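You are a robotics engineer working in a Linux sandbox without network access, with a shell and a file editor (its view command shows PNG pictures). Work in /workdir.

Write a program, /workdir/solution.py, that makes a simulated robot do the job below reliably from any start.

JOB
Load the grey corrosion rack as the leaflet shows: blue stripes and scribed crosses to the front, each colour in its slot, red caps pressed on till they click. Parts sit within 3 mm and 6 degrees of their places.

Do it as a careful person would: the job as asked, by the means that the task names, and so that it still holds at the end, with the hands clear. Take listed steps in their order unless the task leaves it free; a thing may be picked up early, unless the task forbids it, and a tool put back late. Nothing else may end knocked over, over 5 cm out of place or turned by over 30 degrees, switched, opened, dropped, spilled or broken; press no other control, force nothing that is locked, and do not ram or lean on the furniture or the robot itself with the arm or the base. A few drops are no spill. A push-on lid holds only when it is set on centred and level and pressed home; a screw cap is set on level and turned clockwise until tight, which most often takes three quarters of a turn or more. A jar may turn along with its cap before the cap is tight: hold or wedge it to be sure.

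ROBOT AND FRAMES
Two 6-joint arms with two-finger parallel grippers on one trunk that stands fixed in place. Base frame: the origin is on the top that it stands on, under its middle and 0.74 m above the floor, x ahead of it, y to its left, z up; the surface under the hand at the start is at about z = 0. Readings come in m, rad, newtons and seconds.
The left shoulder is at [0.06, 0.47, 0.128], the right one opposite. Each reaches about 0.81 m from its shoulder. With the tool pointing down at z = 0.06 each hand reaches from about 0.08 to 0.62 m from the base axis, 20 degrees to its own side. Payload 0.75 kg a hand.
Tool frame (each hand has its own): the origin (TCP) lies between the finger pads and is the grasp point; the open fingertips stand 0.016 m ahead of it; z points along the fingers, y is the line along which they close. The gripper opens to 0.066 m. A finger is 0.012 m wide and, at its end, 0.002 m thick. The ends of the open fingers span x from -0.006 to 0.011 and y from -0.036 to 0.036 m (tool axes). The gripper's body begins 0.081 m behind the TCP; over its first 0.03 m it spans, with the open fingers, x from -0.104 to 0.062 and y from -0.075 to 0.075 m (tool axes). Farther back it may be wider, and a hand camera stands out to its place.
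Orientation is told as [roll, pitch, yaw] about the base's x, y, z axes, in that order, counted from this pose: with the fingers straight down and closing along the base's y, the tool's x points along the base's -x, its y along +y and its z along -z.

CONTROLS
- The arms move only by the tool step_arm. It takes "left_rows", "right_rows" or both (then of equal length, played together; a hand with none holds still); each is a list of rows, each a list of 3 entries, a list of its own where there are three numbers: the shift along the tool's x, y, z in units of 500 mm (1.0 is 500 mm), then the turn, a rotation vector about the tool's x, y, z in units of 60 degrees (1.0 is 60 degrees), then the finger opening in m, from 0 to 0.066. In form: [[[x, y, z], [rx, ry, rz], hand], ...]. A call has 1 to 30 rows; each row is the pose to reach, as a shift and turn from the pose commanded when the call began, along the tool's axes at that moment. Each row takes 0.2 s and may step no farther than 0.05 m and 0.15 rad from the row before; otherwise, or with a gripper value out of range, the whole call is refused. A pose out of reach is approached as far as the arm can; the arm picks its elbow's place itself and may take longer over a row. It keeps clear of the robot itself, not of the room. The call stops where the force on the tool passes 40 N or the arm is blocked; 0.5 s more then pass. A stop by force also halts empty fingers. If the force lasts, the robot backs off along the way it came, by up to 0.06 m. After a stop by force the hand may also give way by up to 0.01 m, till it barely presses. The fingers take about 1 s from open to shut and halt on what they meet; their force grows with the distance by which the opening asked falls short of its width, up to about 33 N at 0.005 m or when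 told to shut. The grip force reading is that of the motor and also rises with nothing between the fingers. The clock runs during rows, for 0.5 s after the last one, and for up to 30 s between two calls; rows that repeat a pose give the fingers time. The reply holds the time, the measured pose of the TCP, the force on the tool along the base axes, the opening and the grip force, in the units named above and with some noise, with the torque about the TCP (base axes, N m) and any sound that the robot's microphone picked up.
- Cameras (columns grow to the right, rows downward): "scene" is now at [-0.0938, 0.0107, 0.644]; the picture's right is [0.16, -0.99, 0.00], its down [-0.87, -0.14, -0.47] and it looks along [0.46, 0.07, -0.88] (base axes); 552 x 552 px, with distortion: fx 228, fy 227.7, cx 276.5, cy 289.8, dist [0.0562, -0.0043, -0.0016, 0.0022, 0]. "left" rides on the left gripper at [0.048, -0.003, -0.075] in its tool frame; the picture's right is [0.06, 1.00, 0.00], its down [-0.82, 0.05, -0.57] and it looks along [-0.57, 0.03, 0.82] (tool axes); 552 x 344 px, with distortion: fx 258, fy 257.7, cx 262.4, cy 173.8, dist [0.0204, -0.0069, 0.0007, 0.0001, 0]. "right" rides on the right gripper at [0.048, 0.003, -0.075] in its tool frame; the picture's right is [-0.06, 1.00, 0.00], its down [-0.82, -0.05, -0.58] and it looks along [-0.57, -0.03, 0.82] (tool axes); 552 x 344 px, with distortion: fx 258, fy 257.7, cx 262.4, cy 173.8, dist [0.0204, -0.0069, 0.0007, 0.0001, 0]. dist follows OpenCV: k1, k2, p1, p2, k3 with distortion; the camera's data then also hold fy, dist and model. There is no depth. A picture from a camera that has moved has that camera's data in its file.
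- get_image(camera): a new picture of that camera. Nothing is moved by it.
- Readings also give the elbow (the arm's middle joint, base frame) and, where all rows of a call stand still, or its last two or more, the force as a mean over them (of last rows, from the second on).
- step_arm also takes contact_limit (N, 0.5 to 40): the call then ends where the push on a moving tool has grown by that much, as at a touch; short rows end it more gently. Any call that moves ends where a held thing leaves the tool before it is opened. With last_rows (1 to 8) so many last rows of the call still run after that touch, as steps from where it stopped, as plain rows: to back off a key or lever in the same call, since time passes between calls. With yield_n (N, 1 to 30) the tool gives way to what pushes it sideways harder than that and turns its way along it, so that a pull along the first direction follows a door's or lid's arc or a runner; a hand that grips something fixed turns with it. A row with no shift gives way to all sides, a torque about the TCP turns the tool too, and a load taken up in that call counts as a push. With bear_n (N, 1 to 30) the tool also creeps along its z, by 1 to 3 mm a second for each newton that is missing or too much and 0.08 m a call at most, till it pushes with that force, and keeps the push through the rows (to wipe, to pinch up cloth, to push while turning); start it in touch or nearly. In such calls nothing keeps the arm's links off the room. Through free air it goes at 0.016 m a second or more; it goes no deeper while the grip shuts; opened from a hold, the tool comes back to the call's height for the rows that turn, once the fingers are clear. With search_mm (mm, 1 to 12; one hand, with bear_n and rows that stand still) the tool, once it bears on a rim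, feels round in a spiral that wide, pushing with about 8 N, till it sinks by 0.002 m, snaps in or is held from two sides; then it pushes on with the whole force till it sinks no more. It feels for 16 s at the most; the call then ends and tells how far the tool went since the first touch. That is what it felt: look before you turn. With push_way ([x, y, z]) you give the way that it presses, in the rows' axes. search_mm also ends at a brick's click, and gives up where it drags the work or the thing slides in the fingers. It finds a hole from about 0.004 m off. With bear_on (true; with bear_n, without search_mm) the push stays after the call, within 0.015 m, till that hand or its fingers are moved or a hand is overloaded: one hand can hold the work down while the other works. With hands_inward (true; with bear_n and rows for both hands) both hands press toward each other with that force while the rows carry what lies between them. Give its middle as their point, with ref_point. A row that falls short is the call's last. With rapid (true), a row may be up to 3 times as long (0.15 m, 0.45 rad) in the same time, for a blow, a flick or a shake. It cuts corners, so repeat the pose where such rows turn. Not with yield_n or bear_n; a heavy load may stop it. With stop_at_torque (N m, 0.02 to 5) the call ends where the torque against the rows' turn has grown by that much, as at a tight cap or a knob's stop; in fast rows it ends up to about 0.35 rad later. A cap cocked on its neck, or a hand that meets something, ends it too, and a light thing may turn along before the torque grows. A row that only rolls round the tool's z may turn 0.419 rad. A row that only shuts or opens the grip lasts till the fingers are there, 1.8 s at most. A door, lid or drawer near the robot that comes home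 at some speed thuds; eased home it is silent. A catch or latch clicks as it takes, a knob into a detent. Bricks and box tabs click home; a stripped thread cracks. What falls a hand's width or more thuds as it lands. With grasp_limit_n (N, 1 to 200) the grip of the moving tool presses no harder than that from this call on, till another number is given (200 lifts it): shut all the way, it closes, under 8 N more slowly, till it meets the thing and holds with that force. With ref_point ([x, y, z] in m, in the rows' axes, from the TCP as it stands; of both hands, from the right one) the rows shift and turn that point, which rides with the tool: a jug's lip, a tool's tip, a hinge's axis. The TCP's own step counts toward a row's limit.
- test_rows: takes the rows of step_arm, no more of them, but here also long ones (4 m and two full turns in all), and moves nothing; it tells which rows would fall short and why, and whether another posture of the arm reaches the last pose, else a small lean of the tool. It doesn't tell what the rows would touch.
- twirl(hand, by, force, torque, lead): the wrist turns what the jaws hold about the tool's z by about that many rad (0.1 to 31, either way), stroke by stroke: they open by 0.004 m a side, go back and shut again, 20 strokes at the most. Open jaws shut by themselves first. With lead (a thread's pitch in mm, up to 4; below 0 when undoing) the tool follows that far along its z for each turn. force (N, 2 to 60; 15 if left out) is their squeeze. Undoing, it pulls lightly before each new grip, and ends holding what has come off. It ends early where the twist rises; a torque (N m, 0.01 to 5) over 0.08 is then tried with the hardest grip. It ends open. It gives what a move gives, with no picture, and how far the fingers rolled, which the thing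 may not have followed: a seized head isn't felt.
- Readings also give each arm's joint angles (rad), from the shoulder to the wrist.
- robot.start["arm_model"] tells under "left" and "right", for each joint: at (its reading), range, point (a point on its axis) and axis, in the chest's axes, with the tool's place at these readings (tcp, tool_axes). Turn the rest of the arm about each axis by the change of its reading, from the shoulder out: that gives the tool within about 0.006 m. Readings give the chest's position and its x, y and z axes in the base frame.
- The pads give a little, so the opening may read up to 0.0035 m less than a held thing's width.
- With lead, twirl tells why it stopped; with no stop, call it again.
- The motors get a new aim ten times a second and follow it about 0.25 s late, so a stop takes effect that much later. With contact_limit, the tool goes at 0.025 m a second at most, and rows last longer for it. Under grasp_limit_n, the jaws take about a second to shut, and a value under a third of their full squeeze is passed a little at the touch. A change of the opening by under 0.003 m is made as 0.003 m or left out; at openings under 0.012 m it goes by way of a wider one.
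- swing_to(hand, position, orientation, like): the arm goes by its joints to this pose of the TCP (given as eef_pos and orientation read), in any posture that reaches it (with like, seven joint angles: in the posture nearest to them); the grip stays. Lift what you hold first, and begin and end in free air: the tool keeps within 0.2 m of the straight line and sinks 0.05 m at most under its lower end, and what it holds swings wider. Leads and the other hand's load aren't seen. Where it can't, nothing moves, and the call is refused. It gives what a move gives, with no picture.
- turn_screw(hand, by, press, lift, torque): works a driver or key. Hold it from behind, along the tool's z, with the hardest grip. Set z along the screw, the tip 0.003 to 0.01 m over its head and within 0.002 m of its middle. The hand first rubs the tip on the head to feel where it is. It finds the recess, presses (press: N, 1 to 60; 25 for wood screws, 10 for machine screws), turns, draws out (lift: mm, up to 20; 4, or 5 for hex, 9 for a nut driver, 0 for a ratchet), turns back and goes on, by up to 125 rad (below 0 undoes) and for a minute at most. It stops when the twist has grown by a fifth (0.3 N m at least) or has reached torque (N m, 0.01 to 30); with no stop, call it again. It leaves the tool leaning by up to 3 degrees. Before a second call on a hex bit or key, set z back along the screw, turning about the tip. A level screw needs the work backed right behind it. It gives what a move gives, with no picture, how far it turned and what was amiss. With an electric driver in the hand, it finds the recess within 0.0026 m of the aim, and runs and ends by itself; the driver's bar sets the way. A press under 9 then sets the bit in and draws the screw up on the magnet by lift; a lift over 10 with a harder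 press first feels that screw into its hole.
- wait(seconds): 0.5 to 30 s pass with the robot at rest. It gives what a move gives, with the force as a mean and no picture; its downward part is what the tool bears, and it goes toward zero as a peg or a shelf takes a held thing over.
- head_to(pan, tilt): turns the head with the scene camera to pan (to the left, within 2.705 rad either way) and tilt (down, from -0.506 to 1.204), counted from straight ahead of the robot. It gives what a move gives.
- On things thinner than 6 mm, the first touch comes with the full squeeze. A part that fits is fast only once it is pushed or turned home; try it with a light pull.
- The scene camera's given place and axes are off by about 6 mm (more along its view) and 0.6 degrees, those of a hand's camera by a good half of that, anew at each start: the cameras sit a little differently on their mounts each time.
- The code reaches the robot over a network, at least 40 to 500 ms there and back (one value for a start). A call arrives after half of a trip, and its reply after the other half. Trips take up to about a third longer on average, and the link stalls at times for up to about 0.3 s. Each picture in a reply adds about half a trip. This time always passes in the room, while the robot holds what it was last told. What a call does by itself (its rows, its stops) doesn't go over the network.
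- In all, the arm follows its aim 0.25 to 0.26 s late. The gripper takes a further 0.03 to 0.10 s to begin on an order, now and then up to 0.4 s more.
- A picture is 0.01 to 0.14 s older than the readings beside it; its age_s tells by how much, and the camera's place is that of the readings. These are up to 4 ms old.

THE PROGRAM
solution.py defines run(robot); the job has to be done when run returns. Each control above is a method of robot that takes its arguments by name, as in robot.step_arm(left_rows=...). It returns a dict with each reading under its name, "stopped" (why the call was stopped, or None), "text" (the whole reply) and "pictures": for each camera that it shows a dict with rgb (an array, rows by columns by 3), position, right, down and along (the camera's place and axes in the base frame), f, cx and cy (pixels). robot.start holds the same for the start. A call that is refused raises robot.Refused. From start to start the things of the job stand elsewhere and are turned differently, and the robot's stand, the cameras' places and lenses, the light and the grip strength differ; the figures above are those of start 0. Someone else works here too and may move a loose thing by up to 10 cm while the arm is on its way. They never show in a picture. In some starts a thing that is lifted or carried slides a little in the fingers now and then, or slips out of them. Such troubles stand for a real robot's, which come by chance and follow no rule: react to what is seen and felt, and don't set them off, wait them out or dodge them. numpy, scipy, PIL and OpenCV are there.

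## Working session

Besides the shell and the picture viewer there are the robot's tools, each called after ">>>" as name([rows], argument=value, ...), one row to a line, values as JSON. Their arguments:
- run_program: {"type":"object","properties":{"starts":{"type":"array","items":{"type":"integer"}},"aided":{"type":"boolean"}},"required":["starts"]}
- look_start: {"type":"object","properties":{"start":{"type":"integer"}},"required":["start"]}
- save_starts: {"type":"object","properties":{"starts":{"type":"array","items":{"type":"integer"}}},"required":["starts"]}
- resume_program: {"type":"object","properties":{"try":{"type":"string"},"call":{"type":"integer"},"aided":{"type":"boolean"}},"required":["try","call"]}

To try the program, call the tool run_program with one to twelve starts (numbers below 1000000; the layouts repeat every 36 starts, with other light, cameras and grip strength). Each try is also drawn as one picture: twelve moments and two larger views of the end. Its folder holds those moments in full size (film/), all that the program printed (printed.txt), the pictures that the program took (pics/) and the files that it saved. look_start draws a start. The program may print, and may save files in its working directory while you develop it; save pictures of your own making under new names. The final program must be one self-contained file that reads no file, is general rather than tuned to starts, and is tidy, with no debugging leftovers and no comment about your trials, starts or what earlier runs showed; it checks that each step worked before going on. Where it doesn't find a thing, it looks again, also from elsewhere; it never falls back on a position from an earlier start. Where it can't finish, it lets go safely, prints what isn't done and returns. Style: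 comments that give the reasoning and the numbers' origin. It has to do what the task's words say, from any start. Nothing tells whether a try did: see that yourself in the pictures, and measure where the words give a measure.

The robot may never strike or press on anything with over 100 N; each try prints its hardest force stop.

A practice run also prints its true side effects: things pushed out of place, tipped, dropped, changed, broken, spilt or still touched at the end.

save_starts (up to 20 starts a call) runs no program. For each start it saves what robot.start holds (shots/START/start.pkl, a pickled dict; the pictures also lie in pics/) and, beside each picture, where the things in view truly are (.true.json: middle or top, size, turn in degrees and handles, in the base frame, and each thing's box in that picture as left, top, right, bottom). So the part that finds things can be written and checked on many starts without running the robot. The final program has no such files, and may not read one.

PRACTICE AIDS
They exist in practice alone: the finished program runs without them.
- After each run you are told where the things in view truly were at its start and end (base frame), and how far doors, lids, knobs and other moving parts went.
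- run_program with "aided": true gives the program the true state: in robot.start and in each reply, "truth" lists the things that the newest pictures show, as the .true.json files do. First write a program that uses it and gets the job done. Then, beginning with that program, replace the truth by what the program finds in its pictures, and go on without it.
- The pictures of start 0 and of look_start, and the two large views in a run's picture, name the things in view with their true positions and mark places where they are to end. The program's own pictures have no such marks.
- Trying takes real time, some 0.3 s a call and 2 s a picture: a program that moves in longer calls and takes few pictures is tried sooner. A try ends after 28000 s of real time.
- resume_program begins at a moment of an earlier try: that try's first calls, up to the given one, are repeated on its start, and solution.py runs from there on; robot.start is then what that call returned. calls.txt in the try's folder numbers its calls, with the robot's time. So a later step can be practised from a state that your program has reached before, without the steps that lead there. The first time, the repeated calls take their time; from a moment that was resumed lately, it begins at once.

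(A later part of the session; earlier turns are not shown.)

```bash
cd /workdir && grep "MOVE\|PRINT\|!!" runs/023_start5/trace.txt | sed -E 's/ +/ /g; s/ q \[.*//; s/ q 0.*//; s/\(g.*\) //' | cut -c1-150 | sed -n 7,60p
```

```text
 218 378 MOVE left tube [ 389. -163. 10.] -> [431. 207. 23.] cost 2.2 slant 45 cam low open 42 depth 28
 248 430 MOVE right tube [ 380. -260. 10.] -> [433. -17. 24.] cost 0.2 slant 15 cam low open 42 depth 28
 276 476 MOVE right funnel [ 314. -405. 0.] -> [ 307. -158. 10.] cost 0.0 slant 0 cam high open 66 depth 25
 312 533 PRINT Trying again, as the funnel is not in its seat.
 436 734 MOVE right funnel [ 557. -239. 0.] -> [ 308. -159. 10.] cost 0.1 slant 15 cam low open 66 depth 25
 481 802 MOVE left funnel [ 308. -159. 10.] -> [432. 207. 85.] cost 1.4 slant 45 cam low open 66 depth 38
 486 812 PRINT Trying again, as the funnel lies otherwise than it seemed.
 486 812 MOVE left funnel [ 301. -159. 10.] -> [432. 207. 85.] cost 2.1 slant 45 cam high open 66 depth 38
 500 842 PRINT Trying again, as the tube is not in its seat.
 733 1230 MOVE left funnel [292. 551. 229.] -> [ 308. -159. 10.] cost 0.3 slant 45 cam high open 66 depth 25
 739 1246 PRINT Trying again, as the funnel has slid in the fingers.
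 740 1248 MOVE left funnel [ 305. -159. 47.] -> [ 307. -158. 10.] cost 4.3 slant 48 cam high open 66 depth 25
 776 1297 PRINT Trying again, as the funnel has slid in the fingers.
 777 1299 MOVE left funnel [ 307. -159. 48.] -> [ 307. -158. 11.] cost 0.3 slant 56 cam high open 66 depth 25
 820 1371 PRINT Trying again, as the funnel does not go into its seat.
 821 1372 MOVE left funnel [ 308. -162. 47.] -> [ 307. -158. 10.] cost 0.3 slant 60 cam high open 66 depth 25
 859 1426 PRINT Trying again, as the funnel does not go into its seat.
 860 1428 MOVE left funnel [ 308. -161. 46.] -> [433. -17. 85.] cost 0.3 slant 67 cam high open 66 depth 38
 886 1467 MOVE left bar [539. 496. 0.] -> [356. 95. 23.] cost 1.8 slant 0 cam high open 49 depth 29
 913 1517 MOVE left bar [432. 419. 0.] -> [291. 95. 23.] cost 1.7 slant 0 cam high open 49 depth 29
 950 1576 MOVE left red panel [283. 450. 14.] -> [353. 5. 30.] cost 2.0 slant 10 cam low open 28 depth 5
 977 1620 MOVE left black panel [346. 437. 14.] -> [353. 65. 30.] cost 0.9 slant 0 cam high open 28 depth 9
1002 1660 MOVE left green panel [259. 332. 14.] -> [353. 125. 30.] cost 0.8 slant 0 cam high open 28 depth 9
1028 1699 MOVE left yellow panel [321. 320. 14.] -> [353. 185. 30.] cost 0.1 slant 0 cam high open 28 depth 15
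1036 1713 !! step_arm stopped in row 7 (left hand): the held thing left the tool; the commanded pose is now the measured one None
1036 1713 PRINT Trying again, as the left arm was stopped: stopped in row 7 (left hand): the held thing left the tool; the commanded pose is now the m
1046 1738 MOVE left yellow panel [333. 381. 14.] -> [353. 185. 30.] cost 0.1 slant 0 cam high open 28 depth 15
1076 1791 MOVE left green panel [271. 391. 14.] -> [287. 5. 30.] cost 0.5 slant 20 cam low open 28 depth 15
1106 1838 PRINT Trying again, as no hand can bring a panel to its seat.
1106 1838 PRINT Trying again, as no hand can bring a panel to its seat.
1106 1838 PRINT Trying again, as no hand can bring a panel to its seat.
1106 1838 PRINT Trying again, as no hand can bring a panel to its seat.
1106 1838 PRINT Trying again, as no hand can bring a panel to its seat.
1106 1838 MOVE left red panel [295. 512. 14.] -> [287. 126. 30.] cost 0.2 slant 0 cam high open 28 depth 15
1111 1852 PRINT Trying again, as the red panel is not where it was.
1137 1907 MOVE left red panel [297. 501. 14.] -> [287. 126. 30.] cost 0.3 slant 10 cam low open 28 depth 15
1169 1968 MOVE left black panel [360. 496. 14.] -> [286. 185. 30.] cost 0.2 slant 0 cam high open 28 depth 15
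1173 1977 PRINT Trying again, as the black panel lies otherwise than it seemed.
1173 1977 MOVE left black panel [360. 490. 14.] -> [286. 185. 30.] cost 0.3 slant 10 cam low open 28 depth 15
1178 1984 PRINT Trying again, as the black panel lies otherwise than it seemed.
1178 1984 MOVE left black panel [361. 497. 14.] -> [286. 185. 30.] cost 0.4 slant 0 cam high open 28 depth 15
1217 2065 PRINT Not done: tubes, funnels, panels of the front row.
```

```bash
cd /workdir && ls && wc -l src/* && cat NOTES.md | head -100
```

```text
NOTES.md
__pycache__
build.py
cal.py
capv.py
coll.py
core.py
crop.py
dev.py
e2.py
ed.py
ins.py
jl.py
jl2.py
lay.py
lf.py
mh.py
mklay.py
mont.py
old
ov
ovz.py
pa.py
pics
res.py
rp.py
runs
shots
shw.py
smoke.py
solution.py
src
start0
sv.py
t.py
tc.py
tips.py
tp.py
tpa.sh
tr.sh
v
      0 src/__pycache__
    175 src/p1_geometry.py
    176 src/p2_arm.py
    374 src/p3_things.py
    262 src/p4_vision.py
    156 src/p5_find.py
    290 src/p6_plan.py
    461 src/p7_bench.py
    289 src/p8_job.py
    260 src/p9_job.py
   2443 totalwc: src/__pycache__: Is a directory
```

```bash
cd /workdir && cat src/p1* src/p2* src/p3*
```

```text
from collections import Counter, namedtuple
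from copy import copy
from itertools import product

import cv2
import numpy as np
from scipy.ndimage import maximum_filter
from scipy.spatial.transform import Rotation

MM = 0.001
DEG = np.pi / 180
UP = np.array([0.0, 0.0, 1.0])


class Trouble(Exception):
    """A step did not come out as intended; whoever catches this decides what to try next."""


# ----------------------------------------------------------------------------------------------
# Poses (4 x 4 matrices)
# ----------------------------------------------------------------------------------------------

def rot_x(a):
    c, s = np.cos(a), np.sin(a)
    return np.array([[1, 0, 0], [0, c, -s], [0, s, c]])


def rot_y(a):
    c, s = np.cos(a), np.sin(a)
    return np.array([[c, 0, s], [0, 1, 0], [-s, 0, c]])


def rot_z(a):
    c, s = np.cos(a), np.sin(a)
    return np.array([[c, -s, 0], [s, c, 0], [0, 0, 1]])


def rot_of(vector):
    return cv2.Rodrigues(np.array(vector, float))[0]


def vector_of(R):
    return Rotation.from_matrix(R).as_rotvec()


def pose(R=np.eye(3), p=(0, 0, 0)):
    T = np.eye(4)
    T[:3, :3], T[:3, 3] = R, p
    return T


def at(x=0.0, y=0.0, z=0.0, yaw=0.0):
    return pose(rot_z(yaw), (x, y, z))


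def inv(T):
    return pose(T[:3, :3].T, -T[:3, :3].T @ T[:3, 3])


def apply(T, points):
    return np.asarray(points) @ T[:3, :3].T + T[:3, 3]


def shifted(T, step):
    """T moved by a step that is given in the base frame."""
    return pose(T[:3, :3], T[:3, 3] + step)


def nudged(T, x):
    """T moved by x = (shift, rotation vector), both in T's own axes."""
    return T @ pose(rot_of(x[3:6]), x[:3])


def difference(A, B):
    """The x for which nudged(A, x) is B."""
    E = inv(A) @ B
    return np.r_[E[:3, 3], vector_of(E[:3, :3])]


def exceeds(x, shift, turn):
    """Is this difference of poses more than so many mm or degrees?"""
    return np.linalg.norm(x[:3]) > shift * MM or np.linalg.norm(x[3:]) > turn * DEG


def yaw_of(T):
    return np.arctan2(-T[0, 1], T[1, 1])


def heading(v):
    return np.arctan2(v[1], v[0])


def unit(v):
    return np.asarray(v) / (np.linalg.norm(v) + 1e-12)


def angle(u, v):
    return np.arccos(np.clip(unit(u) @ unit(v), -1, 1))


# ----------------------------------------------------------------------------------------------
# The arms' kinematics. Lengths and ranges are those of robot.start["arm_model"]. Of the seven
# joint readings the third never moves; the signs below make both arms follow the same formulas.
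# ----------------------------------------------------------------------------------------------

SIDE = {"left": 1, "right": -1}
JOINT_SIGN = {"left": np.array([-1, 1, 1, -1, 1, -1]), "right": np.ones(6)}
JOINT_LOW = np.array([-3.054, -1.815, 0.035, -3.054, -1.833, -3.054])
JOINT_HIGH = np.array([3.054, 1.222, 3.107, 3.054, 2.199, 3.054])
UPPER_ARM = np.array([0.06, 0.0, 0.3])
FOREARM, WRIST_TO_TCP = 0.3, 0.1998
FINGERS_DOWN = np.diag([-1.0, 1.0, -1.0])


def shoulder(hand):
    return np.array([0.06, 0.47 * SIDE[hand], 0.128])


def chain(hand, q):
    """The TCP's pose, and a point and the axis of each joint."""
    base = shoulder(hand)
    R1 = rot_z(q[0])
    R2 = R1 @ rot_y(q[1])
    R3 = R2 @ rot_y(q[2])
    R5 = R3 @ rot_z(q[3]) @ rot_y(q[4])
    elbow = base + R2 @ UPPER_ARM
    wrist = elbow + R3[:, 2] * FOREARM
    tcp = pose(R5 @ rot_z(q[5]), wrist + R5[:, 2] * WRIST_TO_TCP)
    return (tcp, np.array([base, base, elbow, wrist, wrist, wrist]),
            np.array([UP, R2[:, 1], R3[:, 1], R3[:, 2], R5[:, 1], R5[:, 2]]))


def forward(hand, q):
    return chain(hand, q)[0]


def jacobian(hand, q):
    tcp, points, axes = chain(hand, q)
    return np.vstack([np.cross(axes, tcp[:3, 3] - points).T, axes.T])


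def postures(hand, T):
    """The two elbow-up joint sets (wrist bent either way) that reach T, limits not checked."""
    wrist = T[:3, 3] - T[:3, 2] * WRIST_TO_TCP - shoulder(hand)
    out, upper = np.hypot(wrist[0], wrist[1]), np.linalg.norm(UPPER_ARM)
    cosine = (wrist @ wrist - upper ** 2 - FOREARM ** 2) / (2 * upper * FOREARM)
    if abs(cosine) > 1:
        return []
    bend, crank = np.arccos(cosine), np.arctan2(UPPER_ARM[0], UPPER_ARM[2])
    q1 = np.arctan2(wrist[1], wrist[0])
    q2 = (np.arctan2(out, wrist[2]) - crank
          - np.arctan2(FOREARM * np.sin(bend), upper + FOREARM * cosine))
    M = (rot_z(q1) @ rot_y(q2 + bend + crank)).T @ T[:3, :3]
    return [np.array([q1, q2, bend + crank, np.arctan2(s * M[1, 2], s * M[0, 2]),
                      s * np.arccos(np.clip(M[2, 2], -1, 1)),
                      np.arctan2(s * M[2, 1], -s * M[2, 0])]) for s in (1, -1)]


def tool_pose(p, yaw=0.0, tilt=0.0, spin=0.0):
    """Fingers down, then tilted to point towards the direction yaw, then spun about themselves."""
    return pose(rot_z(yaw) @ rot_y(-tilt) @ FINGERS_DOWN @ rot_z(spin), p)


def gravity_torque(hand, q, load=0.0):
    """Torque on each joint from a load (kg) and the links (masses published for this arm type)."""
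    tcp, points, axes = chain(hand, q)
    base, elbow, wrist = points[0], points[2], points[3]
    links = [(0.79, base + 0.68 * (elbow - base)), (0.32, elbow + 0.35 * (wrist - elbow)),
             (0.41, elbow + 0.84 * (wrist - elbow)), (0.115, wrist + 0.047 * tcp[:3, 2]),
             (0.85, wrist + 0.125 * tcp[:3, 2] - 0.017 * tcp[:3, 0]), (load, tcp[:3, 3])]
    torque = np.zeros(6)
    for n, (mass, centre) in enumerate(links, 2):
        lever = centre - points[:n]
        torque[:n] += 9.81 * mass * (lever[:, 0] * axes[:n, 1] - lever[:, 1] * axes[:n, 0])
    return torque
from p1_geometry import *


# ----------------------------------------------------------------------------------------------
# Moving one arm precisely in spite of its soft joints
# ----------------------------------------------------------------------------------------------

# Each joint behaves like a spring with dry friction: it rests below its aim in proportion to the
# gravity torque, and trails it by a fixed band in the direction in which it last turned. The
# figures (rad per N m, rad) come from comparing aims with joint readings.
SAG = np.array([0, 2.25, 1.7, 0, 4, 0]) * 1e-3
BAND = np.array([2, 4, 6.5, 3, 3.5, 3]) * 1e-3
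BAND_PER_TORQUE = np.array([0, 1.1, 0, 0, 0, 0]) * 1e-3
STIFFNESS = np.array([43, 265, 227, 10.45, 37.1, 10.4])       # N m per rad
WIDE_OPEN = 0.066


class Arm:
    def __init__(self, robot, hand):
        self.robot, self.hand = robot, hand
        # Calibration: joint offsets, joint flex per N m, camera mount error, shift of the base.
        self.errors = np.zeros(21)
        self.held, self.grasp, self.load, self.clicked = None, None, 0.0, False
        self.trim = np.zeros((2, 6))        # what this arm's sag and bands differ by from the above
        self.mount = None                   # the camera's nominal pose in the tool frame
        self.tied = np.eye(4)               # error of the tool's pose when the held thing was measured
        self.read(robot.start)
        self.aim, self.opening, self.anchored = self.q.copy(), WIDE_OPEN, False

    def read(self, reply):
        """Take in the readings. The TCP's pose has more digits than the joints, so use both."""
        get = lambda name: np.array(reply[f"{self.hand}_{name}"], float)
        q = get("joint angles")[[0, 1, 3, 4, 5, 6]] * JOINT_SIGN[self.hand]
        R = Rotation.from_euler("xyz", get("orientation")).as_matrix() @ FINGERS_DOWN
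        T = forward(self.hand, q)
        weight = 1 / np.repeat([1e-4, 4e-4], 3)
        miss = np.r_[get("eef_pos") - T[:3, 3], vector_of(R @ T[:3, :3].T)] * weight
        J = jacobian(self.hand, q) * weight[:, None]
        self.q = q + np.linalg.solve(J.T @ J + np.eye(6) / 5e-4 ** 2, J.T @ miss)
        self.T, self.gap, self.reply = self.true_pose(self.q), float(get("opening")), reply
        self.clicked |= any(word in str(reply.get("heard")) for word in ("snap", "click"))

    def true_pose(self, q, errors=None):
        """Where the TCP truly is at these joint readings."""
        e = self.errors if errors is None else errors
        flex = e[6:12] * gravity_torque(self.hand, q, self.load)
        return shifted(forward(self.hand, q + e[:6] + flex), e[18:21])

    def camera_pose(self, q, errors=None):
        e = self.errors if errors is None else errors
        return nudged(self.true_pose(q, e) @ self.mount, e[12:18])

    def solutions(self, T, margin=0.08):
        """Joint readings at which the TCP truly is at T."""
        e = self.errors
        found = [q - e[:6] for q in postures(self.hand, shifted(T, -e[18:21]))]
        return [q - e[6:12] * gravity_torque(self.hand, q, self.load) for q in found
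                if np.all(q > JOINT_LOW + margin) and np.all(q < JOINT_HIGH - margin)]

    def solve(self, T, near):
        found = [q for q in self.solutions(T, 0.02) if np.abs(q - near).max() < 1.0]
        if not found:
            raise Trouble(f"the {self.hand} arm cannot reach that far")
        return min(found, key=lambda q: np.abs(q - near).sum())

    def lag(self, q):
        """Where the joints rest relative to their aim, and the friction band round that."""
        torque = gravity_torque(self.hand, q)
        extra = (gravity_torque(self.hand, q, self.load) - torque) / STIFFNESS
        return self.trim + [SAG * torque + extra, BAND + BAND_PER_TORQUE * np.abs(torque)]

    def command(self, control, aim, **arguments):
        try:
            reply = control(**arguments)
        except self.robot.Refused as refusal:
            raise Trouble(f"a move of the {self.hand} arm was refused: {refusal}") from None
        self.read(reply)
        self.aim, self.anchored = aim, not reply["stopped"]
        if reply["stopped"]:
            self.aim = self.q - self.lag(self.q)[0]
            raise Trouble(f"the {self.hand} arm was stopped: {reply['stopped']}")

    def send(self, aims, opening=None, **options):
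        """Take the motors through the given aims. A row may go 0.05 m and 0.15 rad."""
        def rows_between(a, b):
            if not exceeds(difference(forward(self.hand, a), forward(self.hand, b)), 48, 8.3):
                return [b]
            return rows_between(a, (a + b) / 2) + rows_between((a + b) / 2, b)

        aims = [q for pair in zip([self.aim] + aims, aims) for q in rows_between(*pair)]
        self.opening = self.opening if opening is None else opening
        for k in range(0, len(aims), 30):
            start, part = forward(self.hand, self.aim), aims[k:k + 30]
            steps = [difference(start, forward(self.hand, q)) for q in part]
            rows = [[list(x[:3] / 0.5), list(x[3:] / (60 * DEG)), float(self.opening)] for x in steps]
            self.command(self.robot.step_arm, part[-1], **{self.hand + "_rows": rows}, **options)

    def follow(self, path, rest=True, learn=False):
        """Lead each joint along the path by its friction band. To rest, the aims then go back to
        the middle of the bands, where the joints do not creep on. What a move through free air
        misses by can serve to trim sag and bands."""
        before, lead, aims = self.q, np.zeros(6), []
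        for q in path:
            sag, band = self.lag(q)
            lead, before = np.clip(lead + (q - before) / 0.0015, -1, 1), q
            aims.append(q - sag + band * lead)
        self.send(aims + [aims[-1], aims[-1], path[-1] - sag] * rest)
        if learn:
            miss = np.clip(self.q - path[-1], -0.006, 0.006)
            self.trim = np.clip(self.trim + 0.2 * miss * [np.abs(lead), -lead], [-1.5 * BAND, -0.5 * BAND], 1.5 * BAND)

    def line(self, T, step=0.012, point=(0, 0, 0), **options):
        """Straight to T, in steps of at most `step` a row that shorten towards the end.
        Shoulder and elbow jump rather than turn by less than 3 or 4 mrad; so they then stay as
        they are, and the wrist brings `point` (tool axes) over its place instead."""
        x = difference(self.T, T)
        rows = int(max(np.linalg.norm(x[:3]) / step, np.linalg.norm(x[3:]) / 0.08) * 1.4) + 1
        path = [self.q]
        for s in np.arange(1, rows + 1) / rows:
            path.append(self.solve(nudged(self.T, x * (1 - (1 - s) ** 1.4)), path[-1]))
        path = np.array(path[1:])
        still = np.abs(path - self.q).max(0) < (0, 0.003, 0.004, 0, 0, 0)
        if still.any():
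            J = jacobian(self.hand, self.q)
            J[:3] += np.cross(J[3:].T, self.T[:3, :3] @ point).T
            J /= np.array([0.3 * MM, 0.3 * MM, 2 * MM, 0.01, 0.01, 0.01])[:, None]
            left_out = (path - self.q)[:, still]
            path[:, ~still] += np.linalg.lstsq(J[:, ~still], J[:, still] @ left_out.T, rcond=0.01)[0].T
            path[:, still] -= left_out
        self.follow(path, **options)

    def settle(self, T, points, tolerance, slack):
        """Go to T, and again till these points (tool axes) are over their places. A height that
        is within the slack is kept, so that the coarse shoulder need not move once more."""
        rise = 0.0
        for attempt in range(5):
            self.line(shifted(T, UP * rise), point=np.mean(points, 0), learn=True)
            miss = apply(self.T, points) - apply(T, points)
            level = abs(miss[:, 2].mean()) < slack
            if level and np.hypot(*miss.T[:2]).max() < tolerance * (1 + attempt / 4):
                break
            rise = miss[:, 2].mean() * level

    def glide(self, corners):
        """Through free air, straight in joint space from each of the postures to the next."""
        path = [self.q]
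        for a, b in zip([self.q] + corners, corners):
            poses = [forward(self.hand, q) for q in np.linspace(a, b, 6)]
            steps = np.array([difference(*pair) for pair in zip(poses, poses[1:])]).reshape(-1, 2, 3)
            # The lead over friction takes up some of the way that a row may go.
            rows = int(5 * (np.linalg.norm(steps, axis=2) / (0.038, 0.125)).max()) + 1
            shares = (np.arange(rows + 1) + 0.5) / rows if rows > 2 else np.arange(1, rows + 1) / rows
            path += [a + (b - a) * share for share in shares.clip(0, 1)]
        self.follow(path[1:], rest=False)
        if np.linalg.norm(self.T[:3, 3] - self.true_pose(path[-1])[:3, 3]) > 0.008:
            self.anchor(self.solve(self.true_pose(path[-1]), self.q))

    def anchor(self, q):
        """Rows count from the pose last commanded, which is unknown at the start and after a stop.
        A swing to a posture close by makes it known."""
        aim = q - self.lag(q)[0]
        T = forward(self.hand, aim)
        self.command(self.robot.swing_to, aim, hand=self.hand, position=list(T[:3, 3]),
                     orientation=list(Rotation.from_matrix(T[:3, :3] @ FINGERS_DOWN).as_euler("xyz")),
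                     like=list(np.insert(aim * JOINT_SIGN[self.hand], 2, 0.0)))

    def fingers(self, opening, **options):
        self.send([self.aim] * 2, opening, **options)

    def grips(self, width):
< truncated lines 346-390 >
...ray([[x0, y0, z0], [x1, y1, z1]]) * MM)
        if edges:
            self.rectangle(x0, x1, y0, y1, z0).rectangle(x0, x1, y0, y1, z1)
            for x in (x0, x1):
                for y in (y0, y1):
                    self.line((x, y, z0), (x, y, z1))
        return self

    def cone(self, x, y, z0, r0, z1, r1=None):
        self.cones.append(np.array([x, y, z0, r0, z1, r0 if r1 is None else r1]) * MM)
        return self

    def socket(self, x, y, z0, z1, outer, inner):
        self.cone(x, y, z0, outer, z1).ring(x, y, z0, outer)
        return self.ring(x, y, z1, outer).ring(x, y, z1, inner)

    def finish(self):
        """Work out the corner points of each solid, and a ball round them all."""
        a = np.linspace(0, 2 * np.pi, 16, endpoint=False)
        self.hulls = [np.array(np.meshgrid(*box.T)).reshape(3, -1).T for box in self.boxes]
        for x, y, z0, r0, z1, r1 in self.cones:
            self.hulls.append(np.vstack([np.c_[x + r * np.cos(a), y + r * np.sin(a), z + 0 * a]
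                                         for r, z in ((r0, z0), (r1, z1))]))
        self.corners = np.vstack(self.hulls)
        self.middle = (self.corners.min(0) + self.corners.max(0)) / 2
        self.radius = np.linalg.norm(self.corners - self.middle, axis=1).max()
        return self

    def surface(self, step):
        """Points spread over the faces, at most `step` apart."""
        spread = lambda a, b: np.linspace(a, b, int(np.ceil(abs(b - a) / step)) + 1)
        found = []
        for low, high in self.boxes:
            grid = np.array(list(product(*map(spread, low, high))))
            found.append(grid[((grid == low) | (grid == high)).any(1)])
        for x, y, z0, r0, z1, r1 in self.cones:
            for z in spread(z0, z1):
                r = np.interp(z, (z0, z1), (r0, r1))
                a = spread(0, 2 * np.pi * r)[1:] / r
                found.append(np.c_[x + r * np.cos(a), y + r * np.sin(a), z + 0 * a])
        return np.vstack(found)

    def edges(self, eye):
        """The fixed edges and the cones' outlines as seen from eye."""
        points, tangents = [self.points], [self.tangents]
        for x, y, z0, r0, z1, r1 in self.cones:
            way = eye[:2] - (x, y)
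            cosine = (r0 + (r1 - r0) * (eye[2] - z0) / (z1 - z0)) / (np.hypot(*way) + 1e-9)
            n = round((z1 - z0) / (min(self.step, 3) * MM))
            if abs(cosine) < 1 and n > 0:
                for a in np.arctan2(way[1], way[0]) + np.arccos(cosine) * np.array([1, -1]):
                    low = np.array([x + r0 * np.cos(a), y + r0 * np.sin(a), z0])
                    high = np.array([x + r1 * np.cos(a), y + r1 * np.sin(a), z1])
                    points.append(low + (np.arange(n)[:, None] + 0.5) / n * (high - low))
                    tangents.append([unit(high - low)] * n)
        return np.vstack(points), np.vstack(tangents)

    def hides(self, points, eye, skin=0.3 * MM):
        """Which points lie behind a solid. The skin lets a solid's own edges show."""
        ray = eye - points
        ray[np.abs(ray) < 1e-9] = 1e-9
        hidden = np.zeros(len(points), bool)
        for low, high in self.boxes:
            a, b = (low + skin - points) / ray, (high - skin - points) / ray
            hidden |= np.minimum(a, b).max(1).clip(0) < np.maximum(a, b).min(1).clip(None, 1)
        for x, y, z0, r0, z1, r1 in self.cones:
            a, b = (z0 + skin - points[:, 2]) / ray[:, 2], (z1 - skin - points[:, 2]) / ray[:, 2]
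            t0, t1 = np.minimum(a, b).clip(0), np.maximum(a, b).clip(None, 1)
            slope, off = (r1 - r0) / (z1 - z0), points[:, :2] - (x, y)
            r, dr = r0 - skin + slope * (points[:, 2] - z0), slope * ray[:, 2]
            A, B = (ray[:, :2] ** 2).sum(1) - dr * dr, (off * ray[:, :2]).sum(1) - r * dr
            t = np.array([t0, t1, np.clip(-B / (A + 1e-15), t0, t1)])
            hidden |= (t0 < t1) & (((A * t + 2 * B) * t).min(0) + (off ** 2).sum(1) < r * r)
        return hidden

    def distance(self, points):
        """Distance of each point from the nearest solid, below 0 inside."""
        beyond = [np.maximum(low - points, points - high) for low, high in self.boxes]
        for x, y, z0, r0, z1, r1 in self.cones:
            z, slope = points[:, 2], (r1 - r0) / (z1 - z0)
            out = np.hypot(points[:, 0] - x, points[:, 1] - y) - r0 - slope * (z.clip(z0, z1) - z0)
            beyond.append(np.stack([out / np.hypot(1, slope), z0 - z, z - z1], 1))
        beyond = np.array(beyond)
        return (np.sqrt((beyond.clip(0) ** 2).sum(2)) + beyond.max(2).clip(None, 0)).min(0)


RACK_TOP, TRAY_TOP = 23, 10
ROD_SEATS = [(70.2, 35), (70.2, -35)]
TUBE_SEATS = [(70.2, 112), (70.2, -112)]
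REAR_BAR_X, FRONT_BAR_X, PEG_Y = -5.8, -71.8, 127
SLOT_Y = [90, 30, -30, -90]                                    # from the left, on bars and stand
TRAY_TUBES = [(82, 48), (82, -48)]
TRAY_FUNNELS = [(0, 48), (0, -48)]
TRAY_RODS = [(-80, -25), (-80, -74.5)]
STAND_ROWS = [32, -32]


def rack_shape():
    shape = Shape(5).box(-104.8, 104.8, -155, 155, 0, RACK_TOP - 1, edges=False)
    shape.rectangle(-104.8, 104.8, -155, 155, RACK_TOP - 0.8)       # middle of the 2 mm chamfer
    for x in (REAR_BAR_X, FRONT_BAR_X):
        for y in (PEG_Y, -PEG_Y):
            shape.cone(x, y, RACK_TOP, 4, 48.8).cone(x, y, 48.8, 4, 51.8, 2.7)
            shape.ring(x, y, RACK_TOP + 0.3, 4).ring(x, y, 51.8, 2.7)
    for x, y in ROD_SEATS:
        shape.socket(x, y, RACK_TOP + 0.3, 48.7, 11.35, 6.4)
    for x, y in TUBE_SEATS:
        shape.socket(x, y, RACK_TOP + 0.3, 50.8, 17.2, 12.4)
    return shape


def tray_shape():
    shape = Shape(5).box(-114, 114, -99, 99, 0, TRAY_TOP, edges=False)
    shape.rectangle(-114, 114, -99, 99, TRAY_TOP)
    for x, y in TRAY_TUBES:
        shape.socket(x, y, TRAY_TOP, 24.6, 18, 14)
    for x, y in TRAY_RODS:
        shape.socket(x, y, TRAY_TOP, 27.4, 11.5, 8.2)
    for x, y in TRAY_FUNNELS:
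        shape.socket(x, y, TRAY_TOP, 35, 10, 5.2)
    return shape


def stand_shape():
    shape = Shape(6).box(-50, 50, -124, 124, 0, 8)
    for x in STAND_ROWS:
        shape.box(x - 15.5, x + 15.5, -124, 124, 8, 30)
    return shape


def bar_shape():
    shape = Shape(4).box(-14.6, 15.4, -138, 138, 0, 22, edges=False)
    shape.rectangle(-14.6, 15.4, -138, 138, 22).ring(0, PEG_Y, 22, 4.5).ring(0, -PEG_Y, 22, 4.5)
    for y in SLOT_Y:
        shape.rectangle(-0.6, 5.0, y - 26, y + 26, 22)
    return shape


def panel_shape():
    """The cross on the front is 28 mm wide and 38 mm high; each of its lines has two edges."""
    shape = Shape().box(-1, 1, -25, 25, 0, 75)
    for way, edge in product((1, -1), (1.3, -1.3)):
        shape.line((-1, edge - 14 * way, 27.3), (-1, edge + 14 * way, 65.7))
    return shape


def rod_shape():
    shape = Shape().cone(0, 0, 0, 5, 1.2, 6).cone(0, 0, 1.2, 6, 81).cone(0, 0, 81, 4, 94)
    return shape.ring(0, 0, 0.6, 5.6).ring(0, 0, 80.5, 6).ring(0, 0, 81, 4).ring(0, 0, 93.6, 3.7)


def cap_shape():
    """A groove runs round it below the dome."""
    shape = Shape(1).cone(0, 0, 0, 7.4, 16.5).cone(0, 0, 16.5, 7.4, 20, 4.8)
    return shape.ring(0, 0, 0, 7.4).ring(0, 0, 0, 4.6).ring(0, 0, 14.3, 7.4).ring(0, 0, 20, 4.8)


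def tube_shape():
    shape = Shape().cone(0, 0, 0, 11, 1.2, 12).cone(0, 0, 1.2, 12, 100)
    return shape.ring(0, 0, 0.6, 11.6).ring(0, 0, 100, 12).ring(0, 0, 100, 9.6)


def funnel_shape():
    shape = Shape().cone(0, 0, 0, 4, 30).cone(0, 0, 30, 4, 62, 27).cone(0, 0, 62, 27, 72)
    return shape.ring(0, 0, 0, 4).ring(0, 0, 62, 27).ring(0, 0, 72, 27).ring(0, 0, 72, 25)


def leaflet_shape():
    return Shape(10).box(0, 8, -208, 208, 0, 315, edges=False).line((0, -208, 0), (0, 208, 0)) \
        .line((0, -208, 0), (0, -208, 315)).line((0, 208, 0), (0, 208, 315)) \
        .line((0, -208, 315), (0, 208, 315))


STANDING = np.eye(4)
NOWHERE = at(x=9.0)         # a thing that has gone astray is kept here, out of every way and view


def lying(tilt, height):
    """Resting pose of a thing that has fallen over towards +x; its foot is at that height."""
    return pose(rot_y(tilt * DEG), (0, 0, height * MM))


class Kind:
    def __init__(self, name, shape, colour, rests=(STANDING,), turned=False, swivel=180):
        self.name, self.shape, self.colour = name, shape.finish(), colour
        self.rests = rests          # the poses in which it can rest on a flat top
        self.skin = shape.surface(max(shape.radius / 14, 7 * MM))
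        self.turned = turned        # the same all round its z axis
        self.swivel = swivel        # how far it may be turned from facing the robot, degrees



RACK = Kind("rack", rack_shape(), "grey", swivel=45)
TRAY = Kind("tray", tray_shape(), "cream", swivel=80)
STAND = Kind("stand", stand_shape(), "wood or panel", swivel=80)
LEAFLET = Kind("leaflet", leaflet_shape(), "white", [lying(30, 7)], swivel=45)
BAR = Kind("bar", bar_shape(), "white")
ROD = Kind("rod", rod_shape(), None, [STANDING, lying(90, 6)], turned=True)
CAP = Kind("cap", cap_shape(), "red", [STANDING, lying(90, 7.4)], turned=True)
TUBE = Kind("tube", tube_shape(), None, [STANDING, lying(90, 12)], turned=True)
FUNNEL = Kind("funnel", funnel_shape(), "orange", [STANDING, lying(69.6, 3.75)], turned=True)
PANEL = Kind("panel", panel_shape(), "panel", [lying(90, 1), lying(-90, 1)])
VIVID = (CAP, FUNNEL, PANEL)        # kinds that have to show their colour to count as seen


class Thing:
    """A thing rests on the table, or moves with its carrier: another thing, or an arm."""

    def __init__(self, kind, T, carrier=None, colour=None):
        self.kind, self.shape, self.colour = kind, kind.shape, colour or kind.colour
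        self.carrier, self.local = carrier, T
        self.seat = None
        self.doubt = 0.0            # how far its place may be off
        self.askew = False          # in its seat, but not home
        self.clicked = False
        self.last_seen = None       # where it was before it went astray
        self.failures = []          # arm, grasp and seat of each move of it that went wrong

    @property
    def T(self):
        return self.local if self.carrier is None else self.carrier.T @ self.local

    @T.setter
    def T(self, T):
        self.local = T if self.carrier is None else inv(self.carrier.T) @ T

    @property
    def middle(self):
        return apply(self.T, self.shape.middle)

    @property
    def astray(self):
        return self.middle[0] > NOWHERE[0, 3] / 2

    def put(self, T, carrier=None, seat=None):
        self.carrier, self.seat, self.askew = carrier, seat, False
        self.T = T

    def __str__(self):
        return f"{self.colour} panel" if self.kind is PANEL else self.kind.name


# A pose of a thing relative to its carrier, how deep it is stuck in there, and a cost for using it.
Place = namedtuple("Place", "local depth cost", defaults=[0.0])


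class Seat:
    """Where a thing of some kind belongs. It is let go at one of the entries and ends at `home`."""

    def __init__(self, kind, carrier, local, depth, colour=None, entries=None):
        self.kind, self.carrier, self.colour = kind, carrier, colour or kind.colour
        self.home = Place(local, depth * MM)
        self.entries = entries or [self.home]

    def pose(self, local=None):
        base = STANDING if self.carrier is None else self.carrier.T
        return base @ (self.home.local if local is None else local)


def socket(kind, carrier, xy, floor, rim):
    return Seat(kind, carrier, at(xy[0] * MM, xy[1] * MM, floor * MM), rim - floor)


def cap_seat(rod):
    """The cap slides 12 mm down the rod's tip freely; the last millimetre is the click."""
    return Seat(CAP, rod, at(z=81 * MM), 13, entries=[Place(at(z=82 * MM), 12 * MM)])


def funnel_seat(tube):
    """The cone is as wide as the tube's bore 38.4 mm above the end of the spout. It is let go a
    little higher, as it would wedge if it were pressed in."""
    return Seat(FUNNEL, tube, at(z=61.6 * MM), 38.4, entries=[Place(at(z=62.2 * MM), 37.8 * MM)])


def slot(bar, y, colour):
    """A panel rests 17 mm deep in its slot and leans back by 21 degrees. One that leans less goes
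    in only part of the way and slides home when it is let go; this gives the hand more room."""
    def leaning(lean, depth):
        return pose(rot_y(lean * DEG), (2.2 * MM, y * MM, 22 * MM)) @ at(z=-depth * MM)
    entries = [Place(leaning(lean, depth), depth * MM, cost)
               for lean, depth, cost in ((17, 15, 0), (9, 9, 0.7), (0, 5.2, 1.5))]
    return Seat(PANEL, bar, leaning(21.3, 16.9), 16.9, colour, entries)


# The robot's own parts, measured by looking at one hand with the other's camera.
# Cross-sections of a finger in the tool frame: z, x from, x to, inner and outer face (from the pad).
FINGER = np.array([(16, -1.5, 8.5, 0, 2), (0, -7, 13, 0, 8.5), (-20, -16, 16.5, 2.5, 20),
                   (-42, -26, 27, 4, 25), (-55, -25, 24, 4, 25), (-72, -18, 18, 4, 25)])
PAD_MIDDLE_X, FINGERTIP_Z = 3.5 * MM, 16 * MM


def finger_shape(side):
    shape, levels = Shape(), [16, 13, 9, 4, -2, -8, -14, -21, -28, -35, -56, -72]
    for high, low in zip(levels, levels[1:]):
        x0, x1, y0, y1 = (np.interp((high + low) / 2, FINGER[::-1, 0], c) for c in FINGER[::-1, 1:].T)
        shape.box(x0, x1, *sorted((side * y0, side * y1)), low, high, edges=False)
    return shape


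def hand_shape():
    shape = Shape().cone(0, 0, -235, 40, -130)                  # wrist
    for box in ((-18, 18, -75, 75, -95, -72),                   # rail
                (-35, 20, -30, 30, -130, -95),                  # motor
                (-104, -35, -22, 22, -137, -97),                # unused camera on its bracket
                (20, 62, -22, 22, -92, -72)):                   # the hand's camera
        shape.box(*box, edges=False)
    return shape


def mount_shape():
    """The arms' bases and the head's pole."""
    shape = Shape().cone(40, 0, 0, 60, 100).box(-150, 50, -30, 30, 100, 350, edges=False)
    for y in (470, -470):
        shape.cone(60, y, 0, 110, 25).cone(60, y, 25, 75, 165)
    return shape


FINGERS = {side: Kind("finger", finger_shape(side), "black") for side in (1, -1)}
HAND = Kind("hand", hand_shape(), "black")
FOREARM_LINK = Kind("forearm", Shape().cone(0, 0, -30, 35, 300), "black")
UPPER_LINK = Kind("upper arm", Shape().cone(30, 0, 0, 55, 300), "black")
MOUNTS = Kind("mounts", mount_shape(), "black")


def arm_parts(arm, q, gap):
    """The kind and pose of each part of the arm, from the fingers back."""
    T = arm.true_pose(q)
    points, turn = chain(arm.hand, q)[1], rot_z(q[0])
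    return [(FINGERS[side], T @ at(y=side * gap / 2)) for side in FINGERS] + [
        (HAND, T), (FOREARM_LINK, pose(turn @ rot_y(q[1] + q[2]), points[2])),
        (UPPER_LINK, pose(turn @ rot_y(q[1]), points[0]))]


def body(arm, q=None):
    """The arm as a list of things, to stand in the other arm's way or view."""
    return [Thing(kind, T) for kind, T in arm_parts(arm, arm.q if q is None else q, arm.gap)]
```

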